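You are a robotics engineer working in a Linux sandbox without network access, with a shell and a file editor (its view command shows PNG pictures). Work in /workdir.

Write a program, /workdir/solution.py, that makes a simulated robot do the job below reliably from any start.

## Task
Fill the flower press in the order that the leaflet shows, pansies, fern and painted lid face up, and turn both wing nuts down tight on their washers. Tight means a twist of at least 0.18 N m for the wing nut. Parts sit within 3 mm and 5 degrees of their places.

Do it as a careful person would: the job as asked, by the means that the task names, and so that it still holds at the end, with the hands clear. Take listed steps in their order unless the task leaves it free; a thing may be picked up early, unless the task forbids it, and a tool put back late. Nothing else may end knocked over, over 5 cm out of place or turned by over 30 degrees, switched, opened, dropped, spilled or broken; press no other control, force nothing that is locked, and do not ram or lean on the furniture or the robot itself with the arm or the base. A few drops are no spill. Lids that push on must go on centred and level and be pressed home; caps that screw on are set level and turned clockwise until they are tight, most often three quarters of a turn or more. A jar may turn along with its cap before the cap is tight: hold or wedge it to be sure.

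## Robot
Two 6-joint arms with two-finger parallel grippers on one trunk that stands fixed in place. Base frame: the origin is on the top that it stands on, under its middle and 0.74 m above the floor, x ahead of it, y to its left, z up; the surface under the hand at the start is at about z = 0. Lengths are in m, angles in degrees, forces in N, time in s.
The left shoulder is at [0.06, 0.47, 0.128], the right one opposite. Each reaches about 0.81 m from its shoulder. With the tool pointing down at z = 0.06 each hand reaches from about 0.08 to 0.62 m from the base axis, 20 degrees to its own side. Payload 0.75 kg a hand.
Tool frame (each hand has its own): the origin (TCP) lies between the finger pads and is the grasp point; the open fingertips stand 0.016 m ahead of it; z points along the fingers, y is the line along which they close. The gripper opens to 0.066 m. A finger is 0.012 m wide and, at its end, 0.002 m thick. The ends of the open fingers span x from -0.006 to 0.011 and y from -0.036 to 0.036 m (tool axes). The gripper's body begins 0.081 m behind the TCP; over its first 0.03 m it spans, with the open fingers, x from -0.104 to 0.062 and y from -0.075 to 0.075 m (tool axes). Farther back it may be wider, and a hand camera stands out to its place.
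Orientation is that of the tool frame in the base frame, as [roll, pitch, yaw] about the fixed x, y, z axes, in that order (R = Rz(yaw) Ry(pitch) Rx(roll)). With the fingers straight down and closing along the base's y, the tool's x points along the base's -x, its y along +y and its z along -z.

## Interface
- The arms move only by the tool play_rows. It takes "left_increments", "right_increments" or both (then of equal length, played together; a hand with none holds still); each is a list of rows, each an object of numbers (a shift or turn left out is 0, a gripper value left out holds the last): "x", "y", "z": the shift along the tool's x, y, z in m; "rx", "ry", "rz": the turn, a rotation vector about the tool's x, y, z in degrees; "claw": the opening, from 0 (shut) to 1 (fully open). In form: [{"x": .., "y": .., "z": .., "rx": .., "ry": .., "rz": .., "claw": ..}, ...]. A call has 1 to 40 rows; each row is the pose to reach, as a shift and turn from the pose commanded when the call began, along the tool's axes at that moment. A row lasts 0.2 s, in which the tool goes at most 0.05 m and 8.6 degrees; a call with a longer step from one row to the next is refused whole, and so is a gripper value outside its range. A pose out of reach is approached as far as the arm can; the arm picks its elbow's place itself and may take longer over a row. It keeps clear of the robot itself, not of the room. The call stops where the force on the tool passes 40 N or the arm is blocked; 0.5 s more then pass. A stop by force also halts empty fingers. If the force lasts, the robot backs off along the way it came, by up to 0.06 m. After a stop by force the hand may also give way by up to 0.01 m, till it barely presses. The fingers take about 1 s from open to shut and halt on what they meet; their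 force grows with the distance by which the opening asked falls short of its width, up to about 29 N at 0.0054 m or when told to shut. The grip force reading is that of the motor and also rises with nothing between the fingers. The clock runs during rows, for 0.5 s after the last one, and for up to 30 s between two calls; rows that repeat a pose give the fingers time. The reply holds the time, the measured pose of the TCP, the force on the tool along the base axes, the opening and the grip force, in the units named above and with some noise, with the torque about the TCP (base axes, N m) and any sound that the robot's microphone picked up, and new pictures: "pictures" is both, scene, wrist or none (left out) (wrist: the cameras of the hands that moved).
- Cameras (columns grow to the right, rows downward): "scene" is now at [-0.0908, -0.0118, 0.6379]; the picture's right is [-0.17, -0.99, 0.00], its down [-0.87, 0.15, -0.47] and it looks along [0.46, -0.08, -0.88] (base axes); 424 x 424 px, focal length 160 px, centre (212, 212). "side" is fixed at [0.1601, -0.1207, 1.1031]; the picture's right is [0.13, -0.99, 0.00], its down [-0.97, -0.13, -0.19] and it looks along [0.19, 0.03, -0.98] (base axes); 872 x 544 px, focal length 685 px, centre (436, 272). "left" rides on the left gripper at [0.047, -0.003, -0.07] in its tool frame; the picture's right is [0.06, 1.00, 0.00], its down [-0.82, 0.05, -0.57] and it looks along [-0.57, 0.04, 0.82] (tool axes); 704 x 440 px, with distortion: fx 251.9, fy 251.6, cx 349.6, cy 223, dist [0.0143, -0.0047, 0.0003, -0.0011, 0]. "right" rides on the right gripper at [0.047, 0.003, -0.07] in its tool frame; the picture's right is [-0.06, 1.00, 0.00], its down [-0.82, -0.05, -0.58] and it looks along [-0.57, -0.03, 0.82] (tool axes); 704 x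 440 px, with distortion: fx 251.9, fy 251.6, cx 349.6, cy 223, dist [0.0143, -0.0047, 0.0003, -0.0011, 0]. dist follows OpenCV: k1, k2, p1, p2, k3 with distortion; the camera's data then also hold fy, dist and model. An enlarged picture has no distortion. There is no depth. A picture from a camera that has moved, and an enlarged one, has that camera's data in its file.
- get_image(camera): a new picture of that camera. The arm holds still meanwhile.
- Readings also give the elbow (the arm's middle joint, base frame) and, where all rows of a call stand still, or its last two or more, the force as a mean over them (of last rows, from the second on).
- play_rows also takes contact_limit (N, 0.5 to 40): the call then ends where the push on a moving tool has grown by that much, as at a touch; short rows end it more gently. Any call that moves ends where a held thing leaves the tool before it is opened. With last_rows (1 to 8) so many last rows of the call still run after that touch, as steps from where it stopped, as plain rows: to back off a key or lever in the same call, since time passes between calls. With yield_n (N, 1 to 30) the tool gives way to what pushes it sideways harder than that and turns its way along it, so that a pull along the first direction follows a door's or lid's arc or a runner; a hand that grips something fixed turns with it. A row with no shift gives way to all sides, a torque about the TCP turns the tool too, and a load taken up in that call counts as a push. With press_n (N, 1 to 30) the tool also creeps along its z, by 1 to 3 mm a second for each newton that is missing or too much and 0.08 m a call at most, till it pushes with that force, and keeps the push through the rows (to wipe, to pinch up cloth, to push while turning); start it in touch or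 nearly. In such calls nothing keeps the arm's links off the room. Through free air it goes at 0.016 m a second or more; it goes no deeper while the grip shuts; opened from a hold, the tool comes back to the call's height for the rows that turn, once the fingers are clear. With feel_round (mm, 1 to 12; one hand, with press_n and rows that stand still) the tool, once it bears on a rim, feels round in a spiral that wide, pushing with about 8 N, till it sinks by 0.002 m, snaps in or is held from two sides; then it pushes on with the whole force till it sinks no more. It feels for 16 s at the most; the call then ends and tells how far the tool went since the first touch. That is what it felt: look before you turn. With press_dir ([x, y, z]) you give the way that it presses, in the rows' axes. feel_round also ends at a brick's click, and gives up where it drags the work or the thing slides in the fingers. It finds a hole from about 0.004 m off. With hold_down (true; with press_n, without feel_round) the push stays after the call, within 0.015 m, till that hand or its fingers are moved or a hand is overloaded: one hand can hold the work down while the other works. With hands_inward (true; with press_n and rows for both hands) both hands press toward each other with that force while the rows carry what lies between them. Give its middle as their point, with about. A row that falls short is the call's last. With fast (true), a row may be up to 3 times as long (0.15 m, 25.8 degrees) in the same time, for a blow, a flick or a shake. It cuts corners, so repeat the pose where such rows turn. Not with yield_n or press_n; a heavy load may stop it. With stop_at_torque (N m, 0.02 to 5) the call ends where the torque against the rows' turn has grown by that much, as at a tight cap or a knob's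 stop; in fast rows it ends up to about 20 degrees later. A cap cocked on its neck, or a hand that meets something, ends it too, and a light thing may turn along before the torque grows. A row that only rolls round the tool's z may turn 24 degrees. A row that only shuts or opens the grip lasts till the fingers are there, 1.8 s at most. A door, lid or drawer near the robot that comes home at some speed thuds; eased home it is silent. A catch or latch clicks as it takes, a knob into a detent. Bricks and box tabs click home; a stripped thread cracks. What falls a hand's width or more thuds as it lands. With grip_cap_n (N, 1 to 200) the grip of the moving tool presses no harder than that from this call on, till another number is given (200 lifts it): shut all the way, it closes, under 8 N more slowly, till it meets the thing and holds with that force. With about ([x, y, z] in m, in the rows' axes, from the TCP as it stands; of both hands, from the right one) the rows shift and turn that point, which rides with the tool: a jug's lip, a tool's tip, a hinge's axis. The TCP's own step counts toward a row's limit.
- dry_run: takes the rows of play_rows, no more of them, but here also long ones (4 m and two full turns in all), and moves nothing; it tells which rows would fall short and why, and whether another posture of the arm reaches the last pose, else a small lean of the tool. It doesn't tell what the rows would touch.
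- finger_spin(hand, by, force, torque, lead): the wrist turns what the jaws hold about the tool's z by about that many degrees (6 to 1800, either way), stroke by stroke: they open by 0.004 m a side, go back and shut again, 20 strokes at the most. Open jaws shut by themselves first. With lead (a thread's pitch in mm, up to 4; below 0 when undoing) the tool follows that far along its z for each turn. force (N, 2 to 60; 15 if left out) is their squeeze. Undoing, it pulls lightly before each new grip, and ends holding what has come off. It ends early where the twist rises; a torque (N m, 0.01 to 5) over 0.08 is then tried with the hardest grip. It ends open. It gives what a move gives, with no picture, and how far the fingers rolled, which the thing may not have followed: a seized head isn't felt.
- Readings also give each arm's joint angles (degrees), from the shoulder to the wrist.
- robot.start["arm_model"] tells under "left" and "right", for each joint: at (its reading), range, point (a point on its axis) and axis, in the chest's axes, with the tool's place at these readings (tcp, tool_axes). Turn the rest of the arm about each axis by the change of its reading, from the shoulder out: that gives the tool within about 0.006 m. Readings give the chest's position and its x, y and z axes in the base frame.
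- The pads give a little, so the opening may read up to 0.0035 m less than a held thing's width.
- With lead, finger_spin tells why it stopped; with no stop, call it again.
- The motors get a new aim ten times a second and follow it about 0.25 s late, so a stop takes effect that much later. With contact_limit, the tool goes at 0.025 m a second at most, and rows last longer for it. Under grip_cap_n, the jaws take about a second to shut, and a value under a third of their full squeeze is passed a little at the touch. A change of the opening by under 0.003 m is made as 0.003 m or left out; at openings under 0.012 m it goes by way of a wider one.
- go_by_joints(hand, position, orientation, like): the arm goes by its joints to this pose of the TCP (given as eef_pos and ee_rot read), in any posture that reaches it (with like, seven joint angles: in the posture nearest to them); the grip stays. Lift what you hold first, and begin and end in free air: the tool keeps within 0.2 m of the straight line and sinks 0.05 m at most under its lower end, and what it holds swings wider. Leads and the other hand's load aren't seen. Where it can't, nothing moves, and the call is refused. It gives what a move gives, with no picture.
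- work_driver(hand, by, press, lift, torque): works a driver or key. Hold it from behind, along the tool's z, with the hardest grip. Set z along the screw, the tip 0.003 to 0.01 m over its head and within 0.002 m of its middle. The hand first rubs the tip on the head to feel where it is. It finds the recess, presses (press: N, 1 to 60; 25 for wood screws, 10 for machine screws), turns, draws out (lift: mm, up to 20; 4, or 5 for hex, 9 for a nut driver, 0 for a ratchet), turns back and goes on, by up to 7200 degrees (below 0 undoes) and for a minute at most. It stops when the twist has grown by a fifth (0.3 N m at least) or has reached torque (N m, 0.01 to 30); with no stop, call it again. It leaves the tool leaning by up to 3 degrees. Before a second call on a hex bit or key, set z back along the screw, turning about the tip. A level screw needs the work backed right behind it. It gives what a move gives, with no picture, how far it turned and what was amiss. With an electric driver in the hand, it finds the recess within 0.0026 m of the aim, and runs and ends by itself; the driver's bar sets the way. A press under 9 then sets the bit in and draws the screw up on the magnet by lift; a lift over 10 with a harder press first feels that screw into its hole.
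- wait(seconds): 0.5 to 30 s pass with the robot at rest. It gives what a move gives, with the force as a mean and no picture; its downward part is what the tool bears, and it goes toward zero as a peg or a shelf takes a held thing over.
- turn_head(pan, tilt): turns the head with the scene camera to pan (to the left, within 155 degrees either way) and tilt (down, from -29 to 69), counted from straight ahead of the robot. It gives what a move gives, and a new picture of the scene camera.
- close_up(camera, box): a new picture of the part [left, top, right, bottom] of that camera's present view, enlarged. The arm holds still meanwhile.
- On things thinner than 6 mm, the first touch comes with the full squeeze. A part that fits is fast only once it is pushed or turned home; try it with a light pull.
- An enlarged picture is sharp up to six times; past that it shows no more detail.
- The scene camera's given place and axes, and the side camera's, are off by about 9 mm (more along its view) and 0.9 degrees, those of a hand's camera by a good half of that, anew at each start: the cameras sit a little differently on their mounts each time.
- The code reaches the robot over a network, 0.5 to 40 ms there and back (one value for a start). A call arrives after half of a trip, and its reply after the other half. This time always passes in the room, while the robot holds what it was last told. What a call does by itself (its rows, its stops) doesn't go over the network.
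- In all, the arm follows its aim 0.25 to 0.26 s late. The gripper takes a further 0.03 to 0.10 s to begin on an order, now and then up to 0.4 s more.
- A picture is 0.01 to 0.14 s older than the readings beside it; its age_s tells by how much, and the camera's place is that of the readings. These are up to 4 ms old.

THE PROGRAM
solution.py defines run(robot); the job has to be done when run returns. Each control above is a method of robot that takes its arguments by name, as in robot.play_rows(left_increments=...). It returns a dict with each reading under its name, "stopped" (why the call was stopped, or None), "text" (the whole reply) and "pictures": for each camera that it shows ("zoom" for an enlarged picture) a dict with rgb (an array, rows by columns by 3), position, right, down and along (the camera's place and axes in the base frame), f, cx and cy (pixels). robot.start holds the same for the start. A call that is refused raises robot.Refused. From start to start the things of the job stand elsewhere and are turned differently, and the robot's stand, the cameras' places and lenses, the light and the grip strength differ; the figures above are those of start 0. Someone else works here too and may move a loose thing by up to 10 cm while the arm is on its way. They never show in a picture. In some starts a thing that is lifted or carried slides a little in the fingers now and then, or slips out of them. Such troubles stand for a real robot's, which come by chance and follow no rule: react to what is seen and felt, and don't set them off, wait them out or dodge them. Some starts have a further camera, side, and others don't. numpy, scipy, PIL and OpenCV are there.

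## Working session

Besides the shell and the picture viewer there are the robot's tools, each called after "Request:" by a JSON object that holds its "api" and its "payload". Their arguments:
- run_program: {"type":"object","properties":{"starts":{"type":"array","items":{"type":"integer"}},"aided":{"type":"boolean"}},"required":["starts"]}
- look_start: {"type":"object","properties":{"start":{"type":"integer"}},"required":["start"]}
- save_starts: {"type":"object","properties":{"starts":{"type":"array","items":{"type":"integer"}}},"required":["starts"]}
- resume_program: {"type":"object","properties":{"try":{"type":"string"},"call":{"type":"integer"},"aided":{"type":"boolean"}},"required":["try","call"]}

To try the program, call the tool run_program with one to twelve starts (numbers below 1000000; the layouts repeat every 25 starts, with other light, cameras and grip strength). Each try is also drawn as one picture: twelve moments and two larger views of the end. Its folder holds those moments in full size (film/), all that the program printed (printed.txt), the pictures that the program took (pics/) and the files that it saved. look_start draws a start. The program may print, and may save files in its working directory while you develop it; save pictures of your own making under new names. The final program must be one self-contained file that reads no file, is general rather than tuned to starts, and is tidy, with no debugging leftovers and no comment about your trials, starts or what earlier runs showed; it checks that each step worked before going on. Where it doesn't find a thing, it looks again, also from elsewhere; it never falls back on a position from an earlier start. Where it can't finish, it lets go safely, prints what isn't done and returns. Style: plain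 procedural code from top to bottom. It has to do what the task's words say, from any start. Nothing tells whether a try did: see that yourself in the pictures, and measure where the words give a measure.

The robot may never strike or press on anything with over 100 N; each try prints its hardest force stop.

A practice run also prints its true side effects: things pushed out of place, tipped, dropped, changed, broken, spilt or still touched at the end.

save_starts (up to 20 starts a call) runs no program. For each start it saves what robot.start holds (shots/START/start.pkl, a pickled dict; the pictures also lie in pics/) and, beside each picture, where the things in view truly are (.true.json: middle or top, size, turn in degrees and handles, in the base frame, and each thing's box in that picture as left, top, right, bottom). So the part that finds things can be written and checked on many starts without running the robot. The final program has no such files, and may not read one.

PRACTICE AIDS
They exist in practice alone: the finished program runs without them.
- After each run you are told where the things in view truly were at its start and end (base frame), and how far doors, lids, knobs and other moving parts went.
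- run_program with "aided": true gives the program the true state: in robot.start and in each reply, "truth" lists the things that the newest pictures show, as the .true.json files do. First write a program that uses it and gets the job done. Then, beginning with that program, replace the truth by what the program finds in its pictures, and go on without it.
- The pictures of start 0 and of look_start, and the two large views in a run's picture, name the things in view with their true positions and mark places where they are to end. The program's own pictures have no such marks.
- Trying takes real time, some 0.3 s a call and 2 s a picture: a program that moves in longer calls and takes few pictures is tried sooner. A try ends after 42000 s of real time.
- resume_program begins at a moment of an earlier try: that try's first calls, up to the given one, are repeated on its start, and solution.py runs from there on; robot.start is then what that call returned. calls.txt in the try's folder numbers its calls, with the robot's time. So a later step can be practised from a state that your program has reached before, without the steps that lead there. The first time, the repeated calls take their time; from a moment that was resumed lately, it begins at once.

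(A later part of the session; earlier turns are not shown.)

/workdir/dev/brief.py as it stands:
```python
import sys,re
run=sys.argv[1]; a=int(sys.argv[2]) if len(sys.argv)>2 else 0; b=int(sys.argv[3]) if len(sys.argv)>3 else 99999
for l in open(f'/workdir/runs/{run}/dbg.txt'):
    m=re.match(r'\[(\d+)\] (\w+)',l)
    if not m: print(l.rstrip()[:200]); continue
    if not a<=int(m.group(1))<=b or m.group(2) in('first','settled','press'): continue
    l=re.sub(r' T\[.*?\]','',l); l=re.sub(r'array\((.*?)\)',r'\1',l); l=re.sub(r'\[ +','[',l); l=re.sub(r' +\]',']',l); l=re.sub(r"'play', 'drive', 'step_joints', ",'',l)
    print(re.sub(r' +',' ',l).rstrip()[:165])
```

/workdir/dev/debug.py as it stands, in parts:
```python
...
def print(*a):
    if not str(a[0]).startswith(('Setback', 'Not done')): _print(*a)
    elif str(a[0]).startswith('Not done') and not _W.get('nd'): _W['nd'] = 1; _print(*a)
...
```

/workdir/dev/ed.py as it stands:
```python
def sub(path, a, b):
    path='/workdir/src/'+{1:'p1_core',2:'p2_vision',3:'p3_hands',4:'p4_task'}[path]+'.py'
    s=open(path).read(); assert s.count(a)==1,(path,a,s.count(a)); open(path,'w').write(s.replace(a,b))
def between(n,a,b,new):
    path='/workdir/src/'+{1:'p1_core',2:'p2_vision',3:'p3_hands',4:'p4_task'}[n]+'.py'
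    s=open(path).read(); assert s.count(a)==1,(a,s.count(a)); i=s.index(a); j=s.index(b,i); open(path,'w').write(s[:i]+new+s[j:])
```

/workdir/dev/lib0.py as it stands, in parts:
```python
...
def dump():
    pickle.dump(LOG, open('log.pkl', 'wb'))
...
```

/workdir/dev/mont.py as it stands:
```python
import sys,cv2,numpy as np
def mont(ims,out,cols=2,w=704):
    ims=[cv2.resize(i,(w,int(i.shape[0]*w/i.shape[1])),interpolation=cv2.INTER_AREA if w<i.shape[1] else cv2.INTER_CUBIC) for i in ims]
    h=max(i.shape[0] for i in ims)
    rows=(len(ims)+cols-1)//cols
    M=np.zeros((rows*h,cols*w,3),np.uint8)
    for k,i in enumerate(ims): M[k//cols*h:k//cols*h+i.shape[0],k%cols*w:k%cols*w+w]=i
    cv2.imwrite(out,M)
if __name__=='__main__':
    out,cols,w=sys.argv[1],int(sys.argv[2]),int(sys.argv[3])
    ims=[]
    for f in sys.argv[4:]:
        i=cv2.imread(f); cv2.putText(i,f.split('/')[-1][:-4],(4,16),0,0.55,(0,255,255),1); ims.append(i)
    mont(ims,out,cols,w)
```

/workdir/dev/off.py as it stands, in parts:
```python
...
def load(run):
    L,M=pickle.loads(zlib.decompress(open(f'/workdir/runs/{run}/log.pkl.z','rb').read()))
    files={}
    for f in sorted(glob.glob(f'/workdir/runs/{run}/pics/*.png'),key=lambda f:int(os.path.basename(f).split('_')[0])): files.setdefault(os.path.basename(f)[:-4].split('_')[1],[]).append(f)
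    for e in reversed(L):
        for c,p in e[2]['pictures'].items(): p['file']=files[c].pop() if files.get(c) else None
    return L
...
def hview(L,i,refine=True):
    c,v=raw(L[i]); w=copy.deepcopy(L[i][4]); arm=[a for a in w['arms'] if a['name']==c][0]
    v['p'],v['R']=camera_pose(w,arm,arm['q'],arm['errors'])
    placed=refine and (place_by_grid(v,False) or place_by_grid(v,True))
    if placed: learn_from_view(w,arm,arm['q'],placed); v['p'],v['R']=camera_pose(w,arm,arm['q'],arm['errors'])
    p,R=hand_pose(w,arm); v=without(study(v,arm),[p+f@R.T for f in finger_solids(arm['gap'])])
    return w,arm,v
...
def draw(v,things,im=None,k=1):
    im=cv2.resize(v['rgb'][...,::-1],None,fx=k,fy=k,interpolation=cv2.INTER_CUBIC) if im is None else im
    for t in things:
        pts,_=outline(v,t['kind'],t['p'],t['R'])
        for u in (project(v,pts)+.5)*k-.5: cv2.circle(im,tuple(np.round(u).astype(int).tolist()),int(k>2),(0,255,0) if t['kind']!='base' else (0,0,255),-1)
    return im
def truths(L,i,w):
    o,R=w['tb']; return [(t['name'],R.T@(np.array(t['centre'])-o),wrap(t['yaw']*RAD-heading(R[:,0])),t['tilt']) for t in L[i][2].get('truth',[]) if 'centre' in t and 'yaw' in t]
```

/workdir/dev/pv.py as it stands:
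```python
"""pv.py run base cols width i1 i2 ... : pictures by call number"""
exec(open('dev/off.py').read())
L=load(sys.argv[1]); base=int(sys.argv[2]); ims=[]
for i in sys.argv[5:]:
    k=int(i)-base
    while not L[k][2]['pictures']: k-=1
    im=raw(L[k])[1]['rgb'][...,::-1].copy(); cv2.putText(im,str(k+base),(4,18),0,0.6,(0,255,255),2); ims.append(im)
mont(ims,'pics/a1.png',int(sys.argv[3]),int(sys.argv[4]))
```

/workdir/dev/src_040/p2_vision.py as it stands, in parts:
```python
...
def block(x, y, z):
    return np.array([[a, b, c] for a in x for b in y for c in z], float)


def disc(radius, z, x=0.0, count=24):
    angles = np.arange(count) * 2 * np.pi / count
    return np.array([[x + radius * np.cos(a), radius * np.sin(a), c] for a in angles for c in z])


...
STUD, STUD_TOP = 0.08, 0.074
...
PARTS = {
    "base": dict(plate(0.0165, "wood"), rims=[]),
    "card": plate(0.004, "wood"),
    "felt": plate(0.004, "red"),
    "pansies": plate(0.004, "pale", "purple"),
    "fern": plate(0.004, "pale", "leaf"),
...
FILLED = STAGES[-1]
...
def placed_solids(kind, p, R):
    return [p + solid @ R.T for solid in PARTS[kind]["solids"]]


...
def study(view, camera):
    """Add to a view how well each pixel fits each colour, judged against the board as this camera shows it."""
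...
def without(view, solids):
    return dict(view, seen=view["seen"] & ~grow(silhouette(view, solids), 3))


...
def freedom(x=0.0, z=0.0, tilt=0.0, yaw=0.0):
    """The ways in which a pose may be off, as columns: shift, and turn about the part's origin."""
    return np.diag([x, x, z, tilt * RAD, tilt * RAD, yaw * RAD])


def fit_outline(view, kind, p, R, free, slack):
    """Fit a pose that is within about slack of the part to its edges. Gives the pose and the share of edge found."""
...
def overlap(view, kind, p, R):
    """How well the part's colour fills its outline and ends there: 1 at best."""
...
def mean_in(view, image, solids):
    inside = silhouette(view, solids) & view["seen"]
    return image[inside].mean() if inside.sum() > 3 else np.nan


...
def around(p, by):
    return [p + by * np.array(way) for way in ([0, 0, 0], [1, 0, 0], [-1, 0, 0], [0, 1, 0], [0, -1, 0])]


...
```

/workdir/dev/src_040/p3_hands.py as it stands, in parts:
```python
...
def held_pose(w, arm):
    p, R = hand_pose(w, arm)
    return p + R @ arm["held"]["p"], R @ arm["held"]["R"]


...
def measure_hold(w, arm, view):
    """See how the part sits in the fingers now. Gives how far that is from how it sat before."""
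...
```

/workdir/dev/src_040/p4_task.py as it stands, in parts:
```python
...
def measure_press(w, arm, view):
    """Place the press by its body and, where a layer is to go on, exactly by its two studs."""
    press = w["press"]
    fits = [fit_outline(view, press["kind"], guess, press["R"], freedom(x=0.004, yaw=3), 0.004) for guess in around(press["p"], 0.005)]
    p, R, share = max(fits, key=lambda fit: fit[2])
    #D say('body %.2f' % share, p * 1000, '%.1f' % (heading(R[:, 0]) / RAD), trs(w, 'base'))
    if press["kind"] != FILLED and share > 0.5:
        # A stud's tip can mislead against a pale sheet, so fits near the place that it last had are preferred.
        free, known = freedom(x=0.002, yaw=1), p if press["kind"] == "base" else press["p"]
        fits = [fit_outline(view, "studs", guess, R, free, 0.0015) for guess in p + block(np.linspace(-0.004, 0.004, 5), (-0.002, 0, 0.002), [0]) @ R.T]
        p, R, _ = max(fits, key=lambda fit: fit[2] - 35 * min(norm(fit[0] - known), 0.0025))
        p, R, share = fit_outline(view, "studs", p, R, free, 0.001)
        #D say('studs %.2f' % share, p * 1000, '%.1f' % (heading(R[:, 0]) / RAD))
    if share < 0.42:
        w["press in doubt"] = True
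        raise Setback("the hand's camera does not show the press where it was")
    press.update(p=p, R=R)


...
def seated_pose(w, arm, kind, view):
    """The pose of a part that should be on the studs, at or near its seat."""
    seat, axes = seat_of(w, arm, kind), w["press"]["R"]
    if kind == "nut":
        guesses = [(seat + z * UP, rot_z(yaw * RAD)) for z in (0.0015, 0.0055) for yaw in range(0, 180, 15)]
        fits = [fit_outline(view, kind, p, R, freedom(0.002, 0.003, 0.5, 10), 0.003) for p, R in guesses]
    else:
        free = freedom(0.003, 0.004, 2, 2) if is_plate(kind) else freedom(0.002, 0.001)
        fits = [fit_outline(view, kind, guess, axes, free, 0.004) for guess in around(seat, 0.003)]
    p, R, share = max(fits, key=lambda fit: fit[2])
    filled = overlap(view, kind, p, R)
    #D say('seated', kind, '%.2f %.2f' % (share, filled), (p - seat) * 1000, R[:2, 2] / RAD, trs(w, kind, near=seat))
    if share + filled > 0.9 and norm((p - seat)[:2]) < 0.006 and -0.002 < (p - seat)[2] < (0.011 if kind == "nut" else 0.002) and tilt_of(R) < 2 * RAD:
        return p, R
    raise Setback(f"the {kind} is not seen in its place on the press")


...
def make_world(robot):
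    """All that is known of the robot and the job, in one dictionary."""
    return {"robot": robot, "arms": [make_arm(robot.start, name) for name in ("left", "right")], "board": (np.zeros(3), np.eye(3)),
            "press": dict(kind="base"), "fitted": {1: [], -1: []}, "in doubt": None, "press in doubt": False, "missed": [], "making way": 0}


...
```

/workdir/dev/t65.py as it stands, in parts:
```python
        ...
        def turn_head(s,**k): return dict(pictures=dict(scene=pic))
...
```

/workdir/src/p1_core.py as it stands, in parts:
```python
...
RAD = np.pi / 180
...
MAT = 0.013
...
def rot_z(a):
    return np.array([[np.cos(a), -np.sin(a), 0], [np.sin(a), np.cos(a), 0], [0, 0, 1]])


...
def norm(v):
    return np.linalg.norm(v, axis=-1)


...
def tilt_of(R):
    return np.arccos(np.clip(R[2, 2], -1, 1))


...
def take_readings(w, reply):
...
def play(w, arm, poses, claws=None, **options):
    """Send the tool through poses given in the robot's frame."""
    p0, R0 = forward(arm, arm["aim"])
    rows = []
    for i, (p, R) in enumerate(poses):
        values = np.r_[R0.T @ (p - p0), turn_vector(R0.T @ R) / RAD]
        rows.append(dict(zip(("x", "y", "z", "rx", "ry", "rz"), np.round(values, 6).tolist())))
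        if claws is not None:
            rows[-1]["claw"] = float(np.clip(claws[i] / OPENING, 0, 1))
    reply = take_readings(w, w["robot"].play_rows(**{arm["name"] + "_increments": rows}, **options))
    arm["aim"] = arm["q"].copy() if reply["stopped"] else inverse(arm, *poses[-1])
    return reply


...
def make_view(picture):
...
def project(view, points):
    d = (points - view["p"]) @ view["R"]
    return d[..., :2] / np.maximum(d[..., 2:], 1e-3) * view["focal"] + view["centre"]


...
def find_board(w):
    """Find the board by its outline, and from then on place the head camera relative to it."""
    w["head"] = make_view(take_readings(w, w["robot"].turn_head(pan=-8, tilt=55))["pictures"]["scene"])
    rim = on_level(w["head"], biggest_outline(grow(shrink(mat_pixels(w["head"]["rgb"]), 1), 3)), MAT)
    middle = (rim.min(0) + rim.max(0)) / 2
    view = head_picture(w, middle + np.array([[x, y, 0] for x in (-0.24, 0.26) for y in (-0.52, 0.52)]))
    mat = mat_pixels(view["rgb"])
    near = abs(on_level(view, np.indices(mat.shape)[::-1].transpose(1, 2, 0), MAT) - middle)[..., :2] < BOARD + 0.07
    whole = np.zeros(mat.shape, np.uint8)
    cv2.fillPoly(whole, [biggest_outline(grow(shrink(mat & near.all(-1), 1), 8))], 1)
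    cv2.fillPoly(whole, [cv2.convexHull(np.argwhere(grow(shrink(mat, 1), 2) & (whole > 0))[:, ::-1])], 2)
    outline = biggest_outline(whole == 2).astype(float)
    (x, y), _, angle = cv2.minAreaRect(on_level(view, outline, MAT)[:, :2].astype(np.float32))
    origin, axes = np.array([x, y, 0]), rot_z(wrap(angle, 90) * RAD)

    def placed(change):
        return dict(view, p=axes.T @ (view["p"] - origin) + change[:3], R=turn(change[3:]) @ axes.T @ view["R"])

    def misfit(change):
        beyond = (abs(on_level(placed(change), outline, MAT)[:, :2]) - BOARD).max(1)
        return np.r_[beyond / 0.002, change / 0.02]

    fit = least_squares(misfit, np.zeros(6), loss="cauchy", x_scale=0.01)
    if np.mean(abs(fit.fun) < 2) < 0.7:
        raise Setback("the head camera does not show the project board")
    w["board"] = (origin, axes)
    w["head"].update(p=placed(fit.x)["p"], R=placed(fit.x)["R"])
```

```bash
cd /workdir && cat > dev/t66.py <<'E'
exec(open('dev/off.py').read())
L=load('040_start34')
for i in list(range(54,62))+list(range(81,86))+list(range(105,110)):
    r=L[i][2]
    if 'right_eef_pos' in r: print(i,L[i][3][:4],np.array(r['right_eef_pos'])*1000,r['right_ee_rot'],r['right_wrist_force'],r['right_joint angles'],len(L[i][1].get('right_increments',[])))
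L=load('040_start31'); ims=[]
for i in (272,309,377):
    w,arm,v=hview(L,i); o,R=w['tb']; T=[t for t in truths(L,i,w) if 'press base' in t[0]][0]; print(T)
    fit=dict(kind='studs',p=np.array([-0.1428,0.1129,MAT]),R=rot_z(88.9*RAD)) if i>300 else dict(kind='studs',p=np.array([-0.1449,0.1104,MAT]),R=rot_z(89.9*RAD))
    im=draw(v,[fit],k=4); raw_=cv2.resize(v['rgb'][...,::-1],None,fx=4,fy=4,interpolation=cv2.INTER_CUBIC)
    for x in (-STUD,STUD):
        c=(project(v,fit['p']+fit['R']@[x,0,0.062])*4).astype(int); c=np.clip(c,120,np.array(im.shape[1::-1])-120)
        ims+= [raw_[c[1]-120:c[1]+120,c[0]-120:c[0]+120], im[c[1]-120:c[1]+120,c[0]-120:c[0]+120]]
    if i==309: cv2.imwrite('pics/a2.png',v['rgb'][...,::-1])
mont(ims,'pics/a1.png',4,240)
E
python3 dev/t66.py; python3 -c "
import cv2,numpy as np
a=cv2.imread('pics/a1.png');b=cv2.imread('pics/a2.png');b=cv2.copyMakeBorder(b,0,a.shape[0]-b.shape[0],0,0,0);cv2.imwrite('pics/a1.png',np.hstack([a,b]))"
```

```text
55 ['play', 'drive', 'step_joints', 'settle'] [ 242.6 -356.4   45.8] [-174.4, -22.1, 2.8] [3.7, 3.7, 0.2] [39.8, -28.4, 0.0, 157.8, -16.9, 30.4, -131.1] 8
56 ['play', 'drive', 'step_joints', 'settle'] [ 242.5 -356.6   45.7] [-174.4, -22.1, 2.9] [4.2, 2.2, -3.2] [39.8, -28.4, 0.0, 157.8, -16.9, 30.4, -131.1] 7
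57 ['play', 'drive', 'step_joints', 'settle'] [ 241.  -356.3   45.1] [-174.3, -21.6, 2.9] [3.6, 3.7, -3.7] [39.7, -28.4, 0.0, 157.8, -16.0, 30.7, -131.9] 7
58 ['play', 'drive', 'step_joints', 'settle'] [ 239.9 -358.    44.6] [-175.0, -21.3, 3.1] [1.9, -0.2, -3.7] [39.8, -28.5, 0.0, 157.8, -16.4, 31.4, -131.7] 7
59 ['play', 'drive', 'step_joints', 'settle'] [ 241.  -357.8   45.1] [-174.9, -21.6, 3.1] [-0.1, -1.2, -1.3] [39.7, -28.5, 0.0, 157.8, -16.5, 31.2, -131.6] 7
60 ['play', 'drive', 'step_joints', 'dip'] [ 242.2 -359.1   39.7] [-176.0, -20.7, 3.2] [-0.4, 1.0, 5.2] [39.7, -26.4, 0.0, 157.5, -17.5, 30.9, -130.7] 9
61 ['play', 'set_fingers', 'let_go', 'free_hands'] [ 241.  -358.4   40.3] [-175.8, -20.5, 3.2] [4.8, 2.7, -3.3] [39.7, -26.7, 0.0, 157.5, -16.7, 31.1, -131.4] 0
82 ['play', 'drive', 'step_joints', 'settle'] [ 242.5 -357.9   45.9] [-174.5, -21.7, 2.1] [-0.7, 0.7, -3.6] [39.5, -28.5, 0.0, 157.6, -16.7, 31.1, -130.9] 7
83 ['play', 'drive', 'step_joints', 'settle'] [ 243.8 -358.1   46.5] [-174.4, -22.0, 2.0] [0.6, 2.9, -0.4] [39.2, -28.5, 0.0, 157.6, -16.8, 30.8, -131.1] 7
84 ['play', 'drive', 'step_joints', 'dip'] [ 244.1 -359.1   39.6] [-175.7, -20.7, 2.3] [1.3, 0.1, 4.7] [39.2, -26.1, 0.0, 157.3, -17.4, 30.5, -130.3] 9
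85 ['play', 'set_fingers', 'let_go', 'free_hands'] [ 242.7 -360.    39.7] [-175.8, -20.4, 2.2] [5.2, 2.8, -5.6] [39.2, -26.2, 0.0, 157.3, -17.0, 31.0, -130.6] 0
106 ['play', 'drive', 'step_joints', 'settle'] [ 242.9 -358.1   44.8] [-174.7, -21.8, 2.4] [3.8, 1.5, -2.0] [39.4, -28.2, 0.0, 157.7, -16.9, 30.7, -131.0] 7
107 ['play', 'drive', 'step_joints', 'dip'] [ 239.  -362.4   29.6] [-177.3, -18.8, 3.3] [-8.2, -5.9, 9.4] [39.3, -23.9, 0.0, 157.8, -17.5, 30.3, -130.5] 9
108 ['play', 'drive', 'dip', 'take'] [ 239.  -362.4   29.5] [-177.3, -18.7, 3.3] [-9.1, -5.9, 13.3] [39.3, -23.8, 0.0, 157.7, -17.5, 30.3, -130.5] 4
109 ['play', 'set_fingers', 'take', 'shift_part'] [ 239.  -362.4   29.8] [-177.3, -18.7, 3.3] [0.9, -0.2, 1.2] [39.2, -23.9, 0.0, 157.7, -17.2, 30.4, -130.9] 3
('flower press base', array([-0.1,  0.1,  0.1]), np.float64(1.5788604630093532), 0)
('flower press base', array([-0.1,  0.1,  0.1]), np.float64(1.5788604630093532), 0)
('flower press base', array([-0.1,  0.1,  0.1]), np.float64(1.5788604630093532), 0)
```

View /workdir/pics/a1.png

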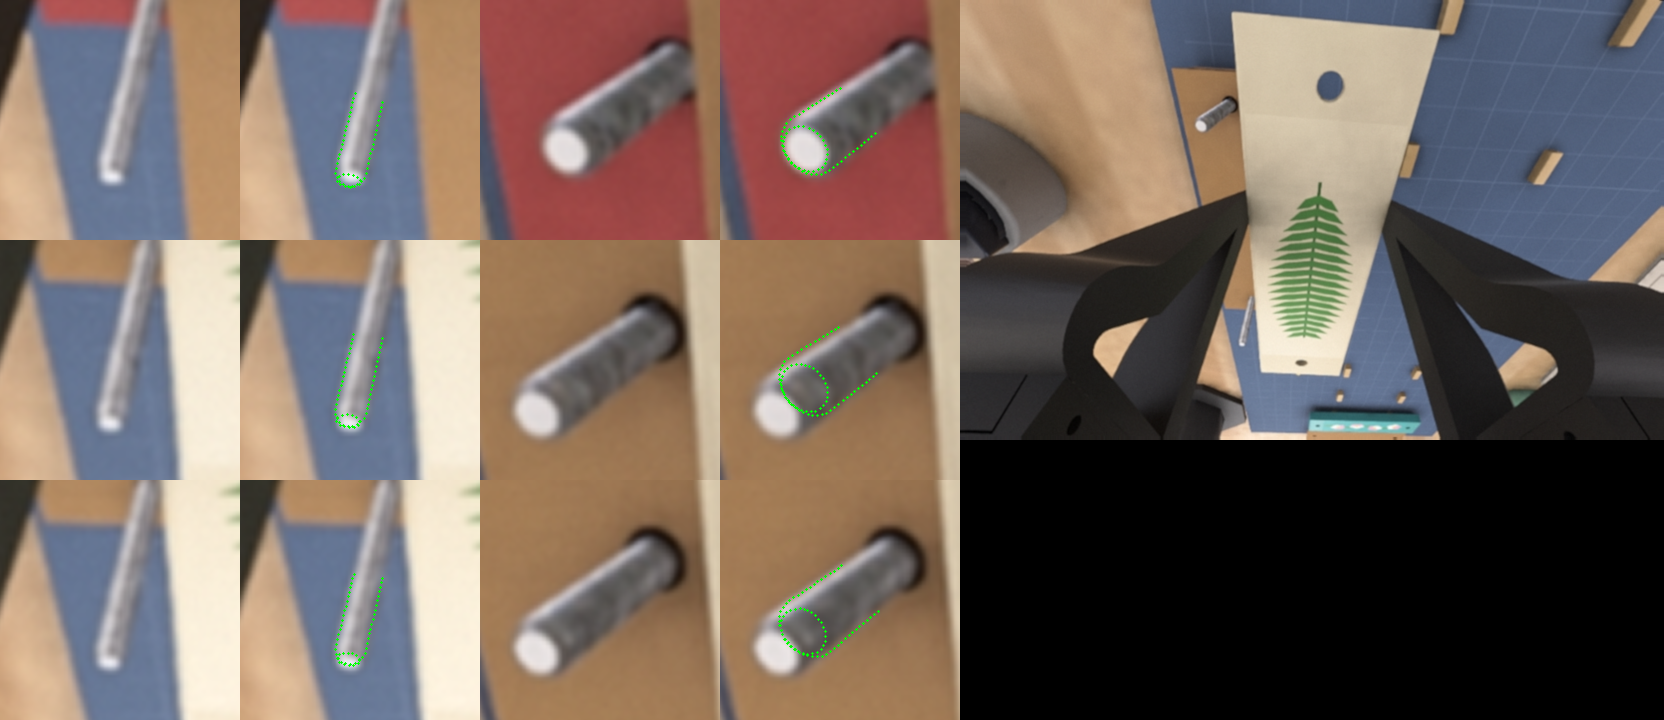

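```bash
cd /workdir && cat dev/t50.py; cat > dev/t67.py <<'E'
"""cache the views in which studs are measured for a plate"""
exec(open('dev/off.py').read())
out=[]
for run in sorted(os.listdir('runs')):
    if run[:3] not in ('031','035','040') or not os.path.exists(f'runs/{run}/log.pkl.z'): continue
    L=load(run); last=None; cnt={}
    for i,e in enumerate(L):
        if e[0]=='get_image' and 'bring_over' in e[3] and e[4] and e[4]['press']['kind']!=FILLED:
            w,arm,v=hview(L,i)
            if not arm['held']: continue
            if abs(held_pose(w,arm)[0][0]-w['press']['p'][0])<0.03: continue
            k=w['press']['kind']; cnt[k]=cnt.get(k,0)+1
            if cnt[k]>2: continue
            T=[t for t in truths(L,i,w) if 'press base' in t[0]]
            if not T: continue
            try: measure_hold(w,arm,v)
            except Setback: continue
            v=without(v,placed_solids(arm['held']['kind'],*held_pose(w,arm)))
            out.append((run,i,w['press'],T[0],arm['name'],dict(p=v['p'],R=v['R'],focal=v['focal'],centre=v['centre'],rgb=cv2.imencode('.png',v['rgb'])[1],seen=np.packbits(v['seen'])),arm.get('mat')))
    print(run,len(out),flush=True)
pickle.dump(out,open('dev/studs.pkl','wb'))
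E
python3 dev/t67.py | tail -2
```

```text
import re,glob,sys,numpy as np
np.set_printoptions(precision=1,suppress=True)
def vec(s): return np.array([float(x) for x in s.split()])
for f in sorted(sum((glob.glob(f'runs/{r}_start*/dbg.txt') for r in sys.argv[1:]),[])):
    step='';L=open(f).read().splitlines()
    for i,l in enumerate(L):
        if 'MARK next' in l: step=l.split('next: ')[1].split(' t=')[0]
        m=re.match(r'\[(\d+)\] studs (\S+) \[(.*?)\] (\S+)',l)
        if m and ('washer' in step or 'nut' in step):
            b=re.match(r'\[(\d+)\] body (\S+) \[(.*?)\] (\S+) \| \[(.*?)\] y(\S+)',L[i-1])
            if not b: continue
            t=vec(b.group(5))[:2]; ty=float(b.group(6))%180
            side=1 if 'left' in step else -1
            ax=lambda y:side*80*np.array([np.cos(np.radians(y)),np.sin(np.radians(y))])
            rest=' '.join(L[i+1:i+12])
            h=re.search(r'hold (\S+) moved (\S+) \[(.*?)\] z \[(.*?)\] at \[(.*?)\] tilt \[(.*?)\] \| \[(.*?)\] y\S+ t(\S+)',rest)
            s=re.search(r'settled (\d+) \[(.*?)\]',rest)
            he=''
            if h:
                c=vec(h.group(5))[:2]+np.radians(vec(h.group(6)))*(10 if 'nut' in step else 1.5)
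                he=f"held err {c-vec(h.group(7))[:2]} dz {vec(h.group(5))[2]+(10 if 'nut' in step else 1.5)-vec(h.group(7))[2]:.1f} tilt est {np.hypot(*vec(h.group(6))):.0f} true {h.group(8)}"
            print(f[5:16].strip('/'),m.group(1),step[11:22],m.group(2),'stud err',vec(m.group(3))[:2]-t,'body',vec(b.group(3))[:2]-t,he,'settle',s and vec(s.group(2)),'LOST' if 'SETBACK' in rest else '')Traceback (most recent call last):
  File "/workdir/dev/t67.py", line 16, in <module>
    try: measure_hold(w,arm,v)
         ~~~~~~~~~~~~^^^^^^^^^
  File "<string>", line 1294, in measure_hold
KeyError: 'pivot'
```

```bash
cd /workdir && sed -i "s/            try: measure_hold/            arm['held'].setdefault('pivot',np.zeros(3))\n            try: measure_hold/" dev/t67.py && python3 dev/t67.py | tail -1; cat > dev/t68.py <<'E'
"""stud fits from all starts, with features"""
exec(open('dev/off.py').read())
D=pickle.load(open('dev/studs.pkl','rb')); out=[]
for run,i,press,T,name,v,mat in D:
    rgb=cv2.imdecode(v['rgb'],1); seen=np.unpackbits(v['seen'])[:rgb.shape[0]*rgb.shape[1]].reshape(rgb.shape[:2])>0
    view=study(dict(v,rgb=rgb),dict(mat=mat) if mat else {}); view['seen']=seen
    fits=[fit_outline(view,press['kind'],g,press['R'],freedom(x=0.004,yaw=3),0.004) for g in around(press['p'],0.005)]
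    p,R,share=max(fits,key=lambda f:f[2]); free=freedom(x=0.002,yaw=1)
    fits=[fit_outline(view,'studs',g,R,free,0.0015) for g in p+block(np.linspace(-0.004,0.004,5),(-0.002,0,0.002),[0])@R.T]
    F=[]
    for q,A,s in fits:
        tips=[mean_in(view,view['light'],[q+disc(0.0019,[STUD_TOP],x)@A.T]) for x in (-STUD,STUD)]
        F.append(dict(p=q,R=A,share=s,tips=tips,ov=overlap(view,'studs',q,A)))
    out.append(dict(run=run,i=i,kind=press['kind'],prior=press['p'],priorR=press['R'],T=T,arm=name,body=(p,R,share),F=F))
pickle.dump(out,open('dev/studfits.pkl','wb'))
E
time python3 dev/t68.py
```

```text
040_start41 192
real	0m56.414s
user	0m55.944s
sys	0m0.567s
```

```bash
cd /workdir && cat > dev/t69.py <<'E'
import pickle,numpy as np
np.set_printoptions(precision=1,suppress=True,linewidth=200)
D=pickle.load(open('dev/studfits.pkl','rb')); norm=np.linalg.norm
def err(d,p): return (p-d['T'][1])[:2]*1000
def ev(name,key,show=False):
    E=[]
    for d in D:
        f=max(d['F'],key=lambda f:key(d,f)); e=err(d,f['p']); E.append(e)
        if show and norm(e)>2.0: print('  ',d['run'],d['i'],d['kind'][-1],d['arm'],e,'share %.2f'%f['share'],'body',err(d,d['body'][0]),'prior',err(d,d['prior']), 'best', [(err(d,g['p']),round(g['share'],2),np.round(g['tips'],2).tolist()) for g in [min(d['F'],key=lambda g:norm(err(d,g['p'])))]],np.round(f['tips'],2).tolist())
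    E=np.array(E); n=norm(E,axis=1); print(name,'sd',E.std(0).round(2).tolist(),'>2:',(n>2).sum(),'>2.5:',(n>2.5).sum(),'max %.1f'%n.max())
known=lambda d: d['body'][0] if d['kind']=='base' else d['prior']
ev('now',lambda d,f:f['share']-35*min(norm(f['p']-known(d)),0.0025),True)
ev('share',lambda d,f:f['share'])
for k in (0.1,0.2,0.4,0.8):
  ev('tips %.1f'%k,lambda d,f:f['share']+k*np.nanmean(f['tips']))
  ev('tips+prior %.1f'%k,lambda d,f:f['share']+k*np.nanmean(f['tips'])-35*min(norm(f['p']-known(d)),0.0025))
  ev('ov %.1f'%k,lambda d,f:f['share']+k*f['ov'])
  ev('ov+prior %.1f'%k,lambda d,f:f['share']+k*f['ov']-35*min(norm(f['p']-known(d)),0.0025))
E=np.array([err(d,d['body'][0]) for d in D]); print('body',E.std(0),(norm(E,axis=1)>2).sum())
E
python3 dev/t69.py 2>&1 | grep -v Warn
```

```text
   031_start10 247 2 right [ 2.4 -2.5] share 0.80 body [1.  0.1] prior [ 2.5 -2.6] best [(array([ 0. , -0.1]), np.float32(0.84), [0.699999988079071, 0.20999999344348907])] [0.23000000417232513, 0.3700000047683716]
   031_start12 238 2 right [ 2.1 -1.6] share 0.81 body [-0.1  0.5] prior [ 2.1 -1.8] best [(array([-0.2,  0.3]), np.float32(0.85), [0.7799999713897705, 0.30000001192092896])] [0.12999999523162842, 0.4000000059604645]
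   035_start19 305 4 left [2.1 0.3] share 0.75 body [ 1.  -0.7] prior [ 0.6 -0.2] best [(array([0.6, 0.1]), np.float32(0.58), [0.5699999928474426, 0.6399999856948853])] [0.5799999833106995, 0.1899999976158142]
   040_start31 309 4 left [2.4 3. ] share 0.79 body [1.7 0.4] prior [0.2 0.9] best [(array([0.6, 0.9]), np.float32(0.68), [0.550000011920929, 0.699999988079071])] [0.6499999761581421, 0.07999999821186066]
   040_start31 320 4 left [2.4 2.3] share 0.73 body [ 1.7 -0.4] prior [2.4 2. ] best [(array([0.5, 0.1]), np.float32(0.72), [0.5799999833106995, 0.7099999785423279])] [0.6499999761581421, 0.03999999910593033]
now sd [0.59, 0.58] >2: 5 >2.5: 4 max 3.9
share sd [0.7, 0.6] >2: 9 >2.5: 6 max 4.6
tips 0.1 sd [0.55, 0.53] >2: 3 >2.5: 2 max 3.9
tips+prior 0.1 sd [0.55, 0.54] >2: 3 >2.5: 3 max 3.4
ov 0.1 sd [0.6, 0.57] >2: 6 >2.5: 4 max 3.9
ov+prior 0.1 sd [0.59, 0.58] >2: 5 >2.5: 4 max 3.9
tips 0.2 sd [0.55, 0.52] >2: 3 >2.5: 2 max 3.9
tips+prior 0.2 sd [0.5, 0.5] >2: 1 >2.5: 1 max 3.4
ov 0.2 sd [0.57, 0.56] >2: 4 >2.5: 3 max 3.9
ov+prior 0.2 sd [0.57, 0.54] >2: 4 >2.5: 3 max 3.4
tips 0.4 sd [0.47, 0.47] >2: 0 >2.5: 0 max 1.5
tips+prior 0.4 sd [0.47, 0.47] >2: 0 >2.5: 0 max 1.5
ov 0.4 sd [0.54, 0.53] >2: 3 >2.5: 2 max 3.9
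ov+prior 0.4 sd [0.55, 0.54] >2: 3 >2.5: 3 max 3.4
tips 0.8 sd [0.48, 0.6] >2: 1 >2.5: 1 max 5.2
tips+prior 0.8 sd [0.47, 0.47] >2: 0 >2.5: 0 max 1.5
ov 0.8 sd [0.54, 0.53] >2: 3 >2.5: 2 max 3.4
ov+prior 0.8 sd [0.47, 0.47] >2: 0 >2.5: 0 max 1.5
body [1.  0.8] 20
```

```bash
cd /workdir && cat >> dev/t69.py <<'E'
print()
for k in (0.3,0.5,0.7):
  for nm,kn in (('prior',known),('body',lambda d:d['body'][0])):
    ev('%s %.1f'%(nm,k),lambda d,f:f['share']+k*np.nanmean(f['tips'])-35*min(norm(f['p']-kn(d)),0.0025))
E
python3 dev/t69.py 2>&1 | tail -6
cat > dev/t66.py <<'E'
exec(open('dev/off.py').read())
L=load('040_start34')
for i in (59,60,83,84,106,107,108):
    print(i,[np.round([r['x']*1000,r['y']*1000,r['z']*1000,r['rx'],r['ry']],1).tolist() for r in L[i][1]['right_increments']][:6])
    print('   ',L[i][2]['text'][:330].replace('\n',' | ') if i in(60,84) else '')
# largest forces at the end of dips, by run
for run in sorted(os.listdir('runs')):
    if run[:3] in ('040',):
        L=load(run); F=[]
        for i,e in enumerate(L):
            if e[0]=='play_rows' and 'dip' in e[3]:
                a=[k for k in e[1] if 'incre' in k][0].split('_')[0]; F.append((round(e[2][a+'_wrist_force'][2]),i,e[3][e[3].index('dip')+1],round(e[2][a+'_joint angles'][3])))
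        print(run,sorted(F)[::-1][:4])
E
python3 dev/t66.py
```

```text
prior 0.3 sd [0.47, 0.47] >2: 0 >2.5: 0 max 1.5
body 0.3 sd [0.48, 0.47] >2: 0 >2.5: 0 max 1.5
prior 0.5 sd [0.47, 0.47] >2: 0 >2.5: 0 max 1.5
body 0.5 sd [0.48, 0.47] >2: 0 >2.5: 0 max 1.5
prior 0.7 sd [0.47, 0.47] >2: 0 >2.5: 0 max 1.5
body 0.7 sd [0.48, 0.47] >2: 0 >2.5: 0 max 1.5
59 [[0.3, -0.1, -0.0, 0.0, 0.0], [1.8, -1.0, -0.0, 0.3, 0.5], [1.8, -1.0, -0.0, 0.3, 0.5], [1.8, -1.0, -0.0, 0.3, 0.5], [1.8, -1.0, -0.0, 0.3, 0.5], [1.8, -1.0, -0.0, 0.3, 0.5]]
    
60 [[-1.6, 0.7, 1.9, -0.4, -0.5], [-3.8, 1.8, 4.4, -0.9, -1.3], [-7.6, 3.6, 8.5, -1.7, -2.5], [-11.4, 5.5, 12.6, -2.5, -3.7], [-13.7, 6.5, 15.0, -3.0, -4.4], [-13.7, 6.5, 15.0, -3.0, -4.4]]
    time_s: 124.9 | left_eef_pos: [0.2403, 0.4699, 0.326] | left_ee_rot: [-180.0, -0.5, -179.8] | left_wrist_force: [0.6, 0.7, 0.4] | left_ft_torque: [0.0, 0.07, -0.01] | left_finger_gap: 0.0661 | left_grip_force: 0.1 | left_joint angles: [0.0, -29.8, 0.0, 98.8, 0.0, 111.6, 0.2] | left_elbow: [-0.0381, 0.47, 0.4181] | right_eef_pos: [0.2422, -0.3591,
83 [[0.6, -0.7, -0.4, 0.2, 0.1], [1.2, -0.1, -0.4, -0.0, 0.2], [1.2, -0.1, -0.4, -0.0, 0.2], [1.2, -0.1, -0.4, -0.0, 0.2], [1.2, -0.1, -0.4, -0.0, 0.2], [1.2, -0.1, -0.4, -0.0, 0.2]]
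    
84 [[-1.6, 0.7, 2.0, -0.4, -0.5], [-4.0, 1.9, 4.6, -0.9, -1.3], [-8.1, 3.9, 9.0, -1.8, -2.6], [-12.1, 5.9, 13.4, -2.7, -3.9], [-14.5, 7.1, 16.0, -3.2, -4.6], [-14.5, 7.1, 16.0, -3.2, -4.6]]
    time_s: 172.6 | left_eef_pos: [0.238, 0.4701, 0.3283] | left_ee_rot: [-179.8, 0.3, -179.6] | left_wrist_force: [0.0, -0.5, 0.2] | left_mean force: [0.99, -0.34, 1.03] | left_ft_torque: [0.04, 0.02, 0.03] | left_finger_gap: 0.0661 | left_grip_force: 0.0 | left_joint angles: [-0.3, -30.6, 0.0, 98.8, 0.2, 111.6, 0.1] | left_elbow: [-0.0409, 0.4702, 
106 [[-3.6, 2.0, 3.2, -0.4, -0.8], [-3.5, -1.5, 16.2, 1.7, 2.6], [-3.5, -1.5, 16.2, 1.7, 2.6], [-3.5, -1.5, 16.2, 1.7, 2.6], [-3.5, -1.5, 16.2, 1.7, 2.6], [-3.5, -1.5, 16.2, 1.7, 2.6]]
    
107 [[-2.2, 1.1, 2.4, -0.5, -0.7], [-4.4, 2.1, 4.8, -0.9, -1.4], [-8.1, 3.9, 8.8, -1.7, -2.6], [-11.8, 5.7, 12.8, -2.5, -3.7], [-14.0, 6.8, 15.2, -3.0, -4.4], [-14.0, 6.8, 15.2, -3.0, -4.4]]
    
108 [[-1.0, 0.5, 1.2, -0.2, -0.3], [-1.0, 0.5, 1.2, -0.2, -0.3], [-1.0, 0.5, 1.2, -0.2, -0.3], [-1.0, 0.5, 1.2, -0.2, -0.3]]
    
040_start20 [(12, 89, 'take', 138), (9, 127, 'set_down', 80), (9, 59, 'take', 118), (6, 163, 'goes_on', 75)]
040_start21 [(10, 703, 'goes_on', 89), (9, 56, 'take', 132), (8, 700, 'goes_on', 90), (8, 699, 'goes_on', 90)]
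040_start22 [(12, 90, 'take', 107), (11, 576, 'goes_on', 88), (9, 589, 'goes_on', 88), (8, 592, 'goes_on', 88)]
040_start23 [(11, 61, 'take', 41), (6, 88, 'take', 140), (4, 97, 'set_down', 155), (3, 128, 'set_down', 81)]
040_start24 [(11, 728, 'goes_on', 86), (10, 90, 'take', 98), (7, 731, 'goes_on', 86), (7, 727, 'goes_on', 86)]
040_start25 [(13, 728, 'take', 127), (9, 58, 'take', 116), (8, 760, 'take', 108), (8, 727, 'take', 127)]
040_start26 []
040_start28 [(10, 101, 'take', 110), (10, 70, 'take', 47), (8, 716, 'goes_on', 93), (6, 100, 'take', 110)]
040_start31 [(11, 839, 'goes_on', 82), (10, 602, 'goes_on', 80), (10, 524, 'goes_on', 81), (10, 325, 'goes_on', 84)]
040_start34 [(13, 108, 'take', 158), (9, 107, 'take', 158), (8, 137, 'take', 105), (6, 798, 'goes_on', 91)]
040_start40 [(11, 143, 'take', 140), (9, 142, 'take', 140), (8, 183, 'set_down', 72), (7, 111, 'take', 99)]
040_start41 [(14, 56, 'take', 144), (8, 710, 'goes_on', 91), (8, 55, 'take', 144), (7, 709, 'goes_on', 91)]
```

```bash
cd /workdir && cat > /tmp/e.py <<'E'
import sys; sys.path.insert(0,'/workdir/dev')
from ed import *
between(4,'''        # A stud's tip can mislead''','''        p, R, share = fit_outline(view, "studs", p, R, free, 0.001)''','''        # A fit can slide along a stud's shaft, so those that end on its bright tip and agree with the body are preferred.
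        def merit(fit):
            tips = mean_in(view, view["light"], [fit[0] + rim @ fit[1].T for rim in PARTS["studs"]["rims"]])
            return fit[2] + 0.35 * np.nan_to_num(tips) - 35 * min(norm(fit[0] - p), 0.0025)

        free, guesses = freedom(x=0.002, yaw=1), p + block(np.linspace(-0.004, 0.004, 5), (-0.002, 0, 0.002), [0]) @ R.T
        p, R, _ = max((fit_outline(view, "studs", guess, R, free, 0.0015) for guess in guesses), key=merit)
''')
sub(4,'''    if share + filled > 0.9 and norm((p - seat)[:2]) < 0.006 and -0.002 < (p - seat)[2] < (0.011 if kind == "nut" else 0.002) and tilt_of(R) < 2 * RAD:
''','''    # The first card has the colour of the base, and only its height tells that it is there.
    lowest, highest = -0.002 if w["press"]["kind"] == "base" else -0.004, dict(washer=0.002, nut=0.011).get(kind, 0.004)
    if share + filled > 0.9 and norm((p - seat)[:2]) < 0.006 and lowest < (p - seat)[2] < highest and tilt_of(R) < 2 * RAD:
''')
sub(1,'''    w["head"] = make_view(take_readings(w, w["robot"].turn_head(pan=-8, tilt=55))["pictures"]["scene"])''','''    pan, tilt = next(w["head poses"])
    w["head"] = make_view(take_readings(w, w["robot"].turn_head(pan=pan, tilt=tilt))["pictures"]["scene"])''')
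sub(1,'import cv2\n','import itertools\n\nimport cv2\n')
sub(4,'''"missed": [], "making way": 0}''','''"missed": [], "making way": 0,
            "head poses": itertools.cycle([(-8, 55), (-20, 45), (4, 62)])}''')
E
python3 /tmp/e.py; python3 --version; cat > dev/t70.py <<'E'
exec(open('dev/off.py').read())
D=pickle.load(open('dev/studs.pkl','rb')); E=[]
for run,i,press,T,name,v,mat in D:
    rgb=cv2.imdecode(v['rgb'],1); seen=np.unpackbits(v['seen'])[:rgb.shape[0]*rgb.shape[1]].reshape(rgb.shape[:2])>0
    view=study(dict(v,rgb=rgb),dict(mat=mat) if mat else {}); view['seen']=seen
    w=dict(press=dict(press)); measure_press(w,None,view); E.append((w['press']['p']-T[1])[:2]*1000)
E=np.array(E); print(E.std(0).round(2).tolist(),np.sort(norm(E))[-5:])
E
python3 dev/t70.py; python3 dev/brief.py 040_start28 365 400 | cut -c1-200; python3 dev/pv.py 040_start28 0 2 700 383 375 376
```

```text
Python 3.13.15
[0.46, 0.47] [1.3 1.4 1.4 1.5 1.5]
[365] dipped l p[-144.1 106.6 93.6] yaw-90.9 z[-0.1 0.3] gap53.3 gf12.3 F[-2.5 5.8 1.] [-144. 75.9 78.7] -90.0
[367] hold 0.90 moved 0.3 [-30.7 0.6 14.7] z [-0.2 -0.5] at [-144. 76. 78.7] tilt [-0.3 -0.5] | [-144.4 75.3 81.] y90 t1
[368] slid l p[-143.5 106.6 66.1] yaw-91.1 z[-0.2 0.2] gap53.3 gf12.1 F[-0.4 -1.1 6.5] [-143.5 76. 51.2] -90.2
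[373] seated felt 0.89 0.97 [-1. 0. -0.2] [0.1 0.1] | [-145.4 75.3 52.] y90 t0
[374] MARK next: put on layer 7 (card) t=668 cpu=69
[379] located card [('0.77', [205.4, -193.6]), ('0.74', [23.7, -415.2])]
[383] SETBACK the hand's camera does not show the card where it was seen before
[392] located card [('0.75', [21.6, -413.3]), ('0.62', [205.8, -192.4])]
[396] closer card 0.98 [20.3 -408.2 23.] tilt 0 roll 0 | [19.8 -408. 23.] y180 t0
```

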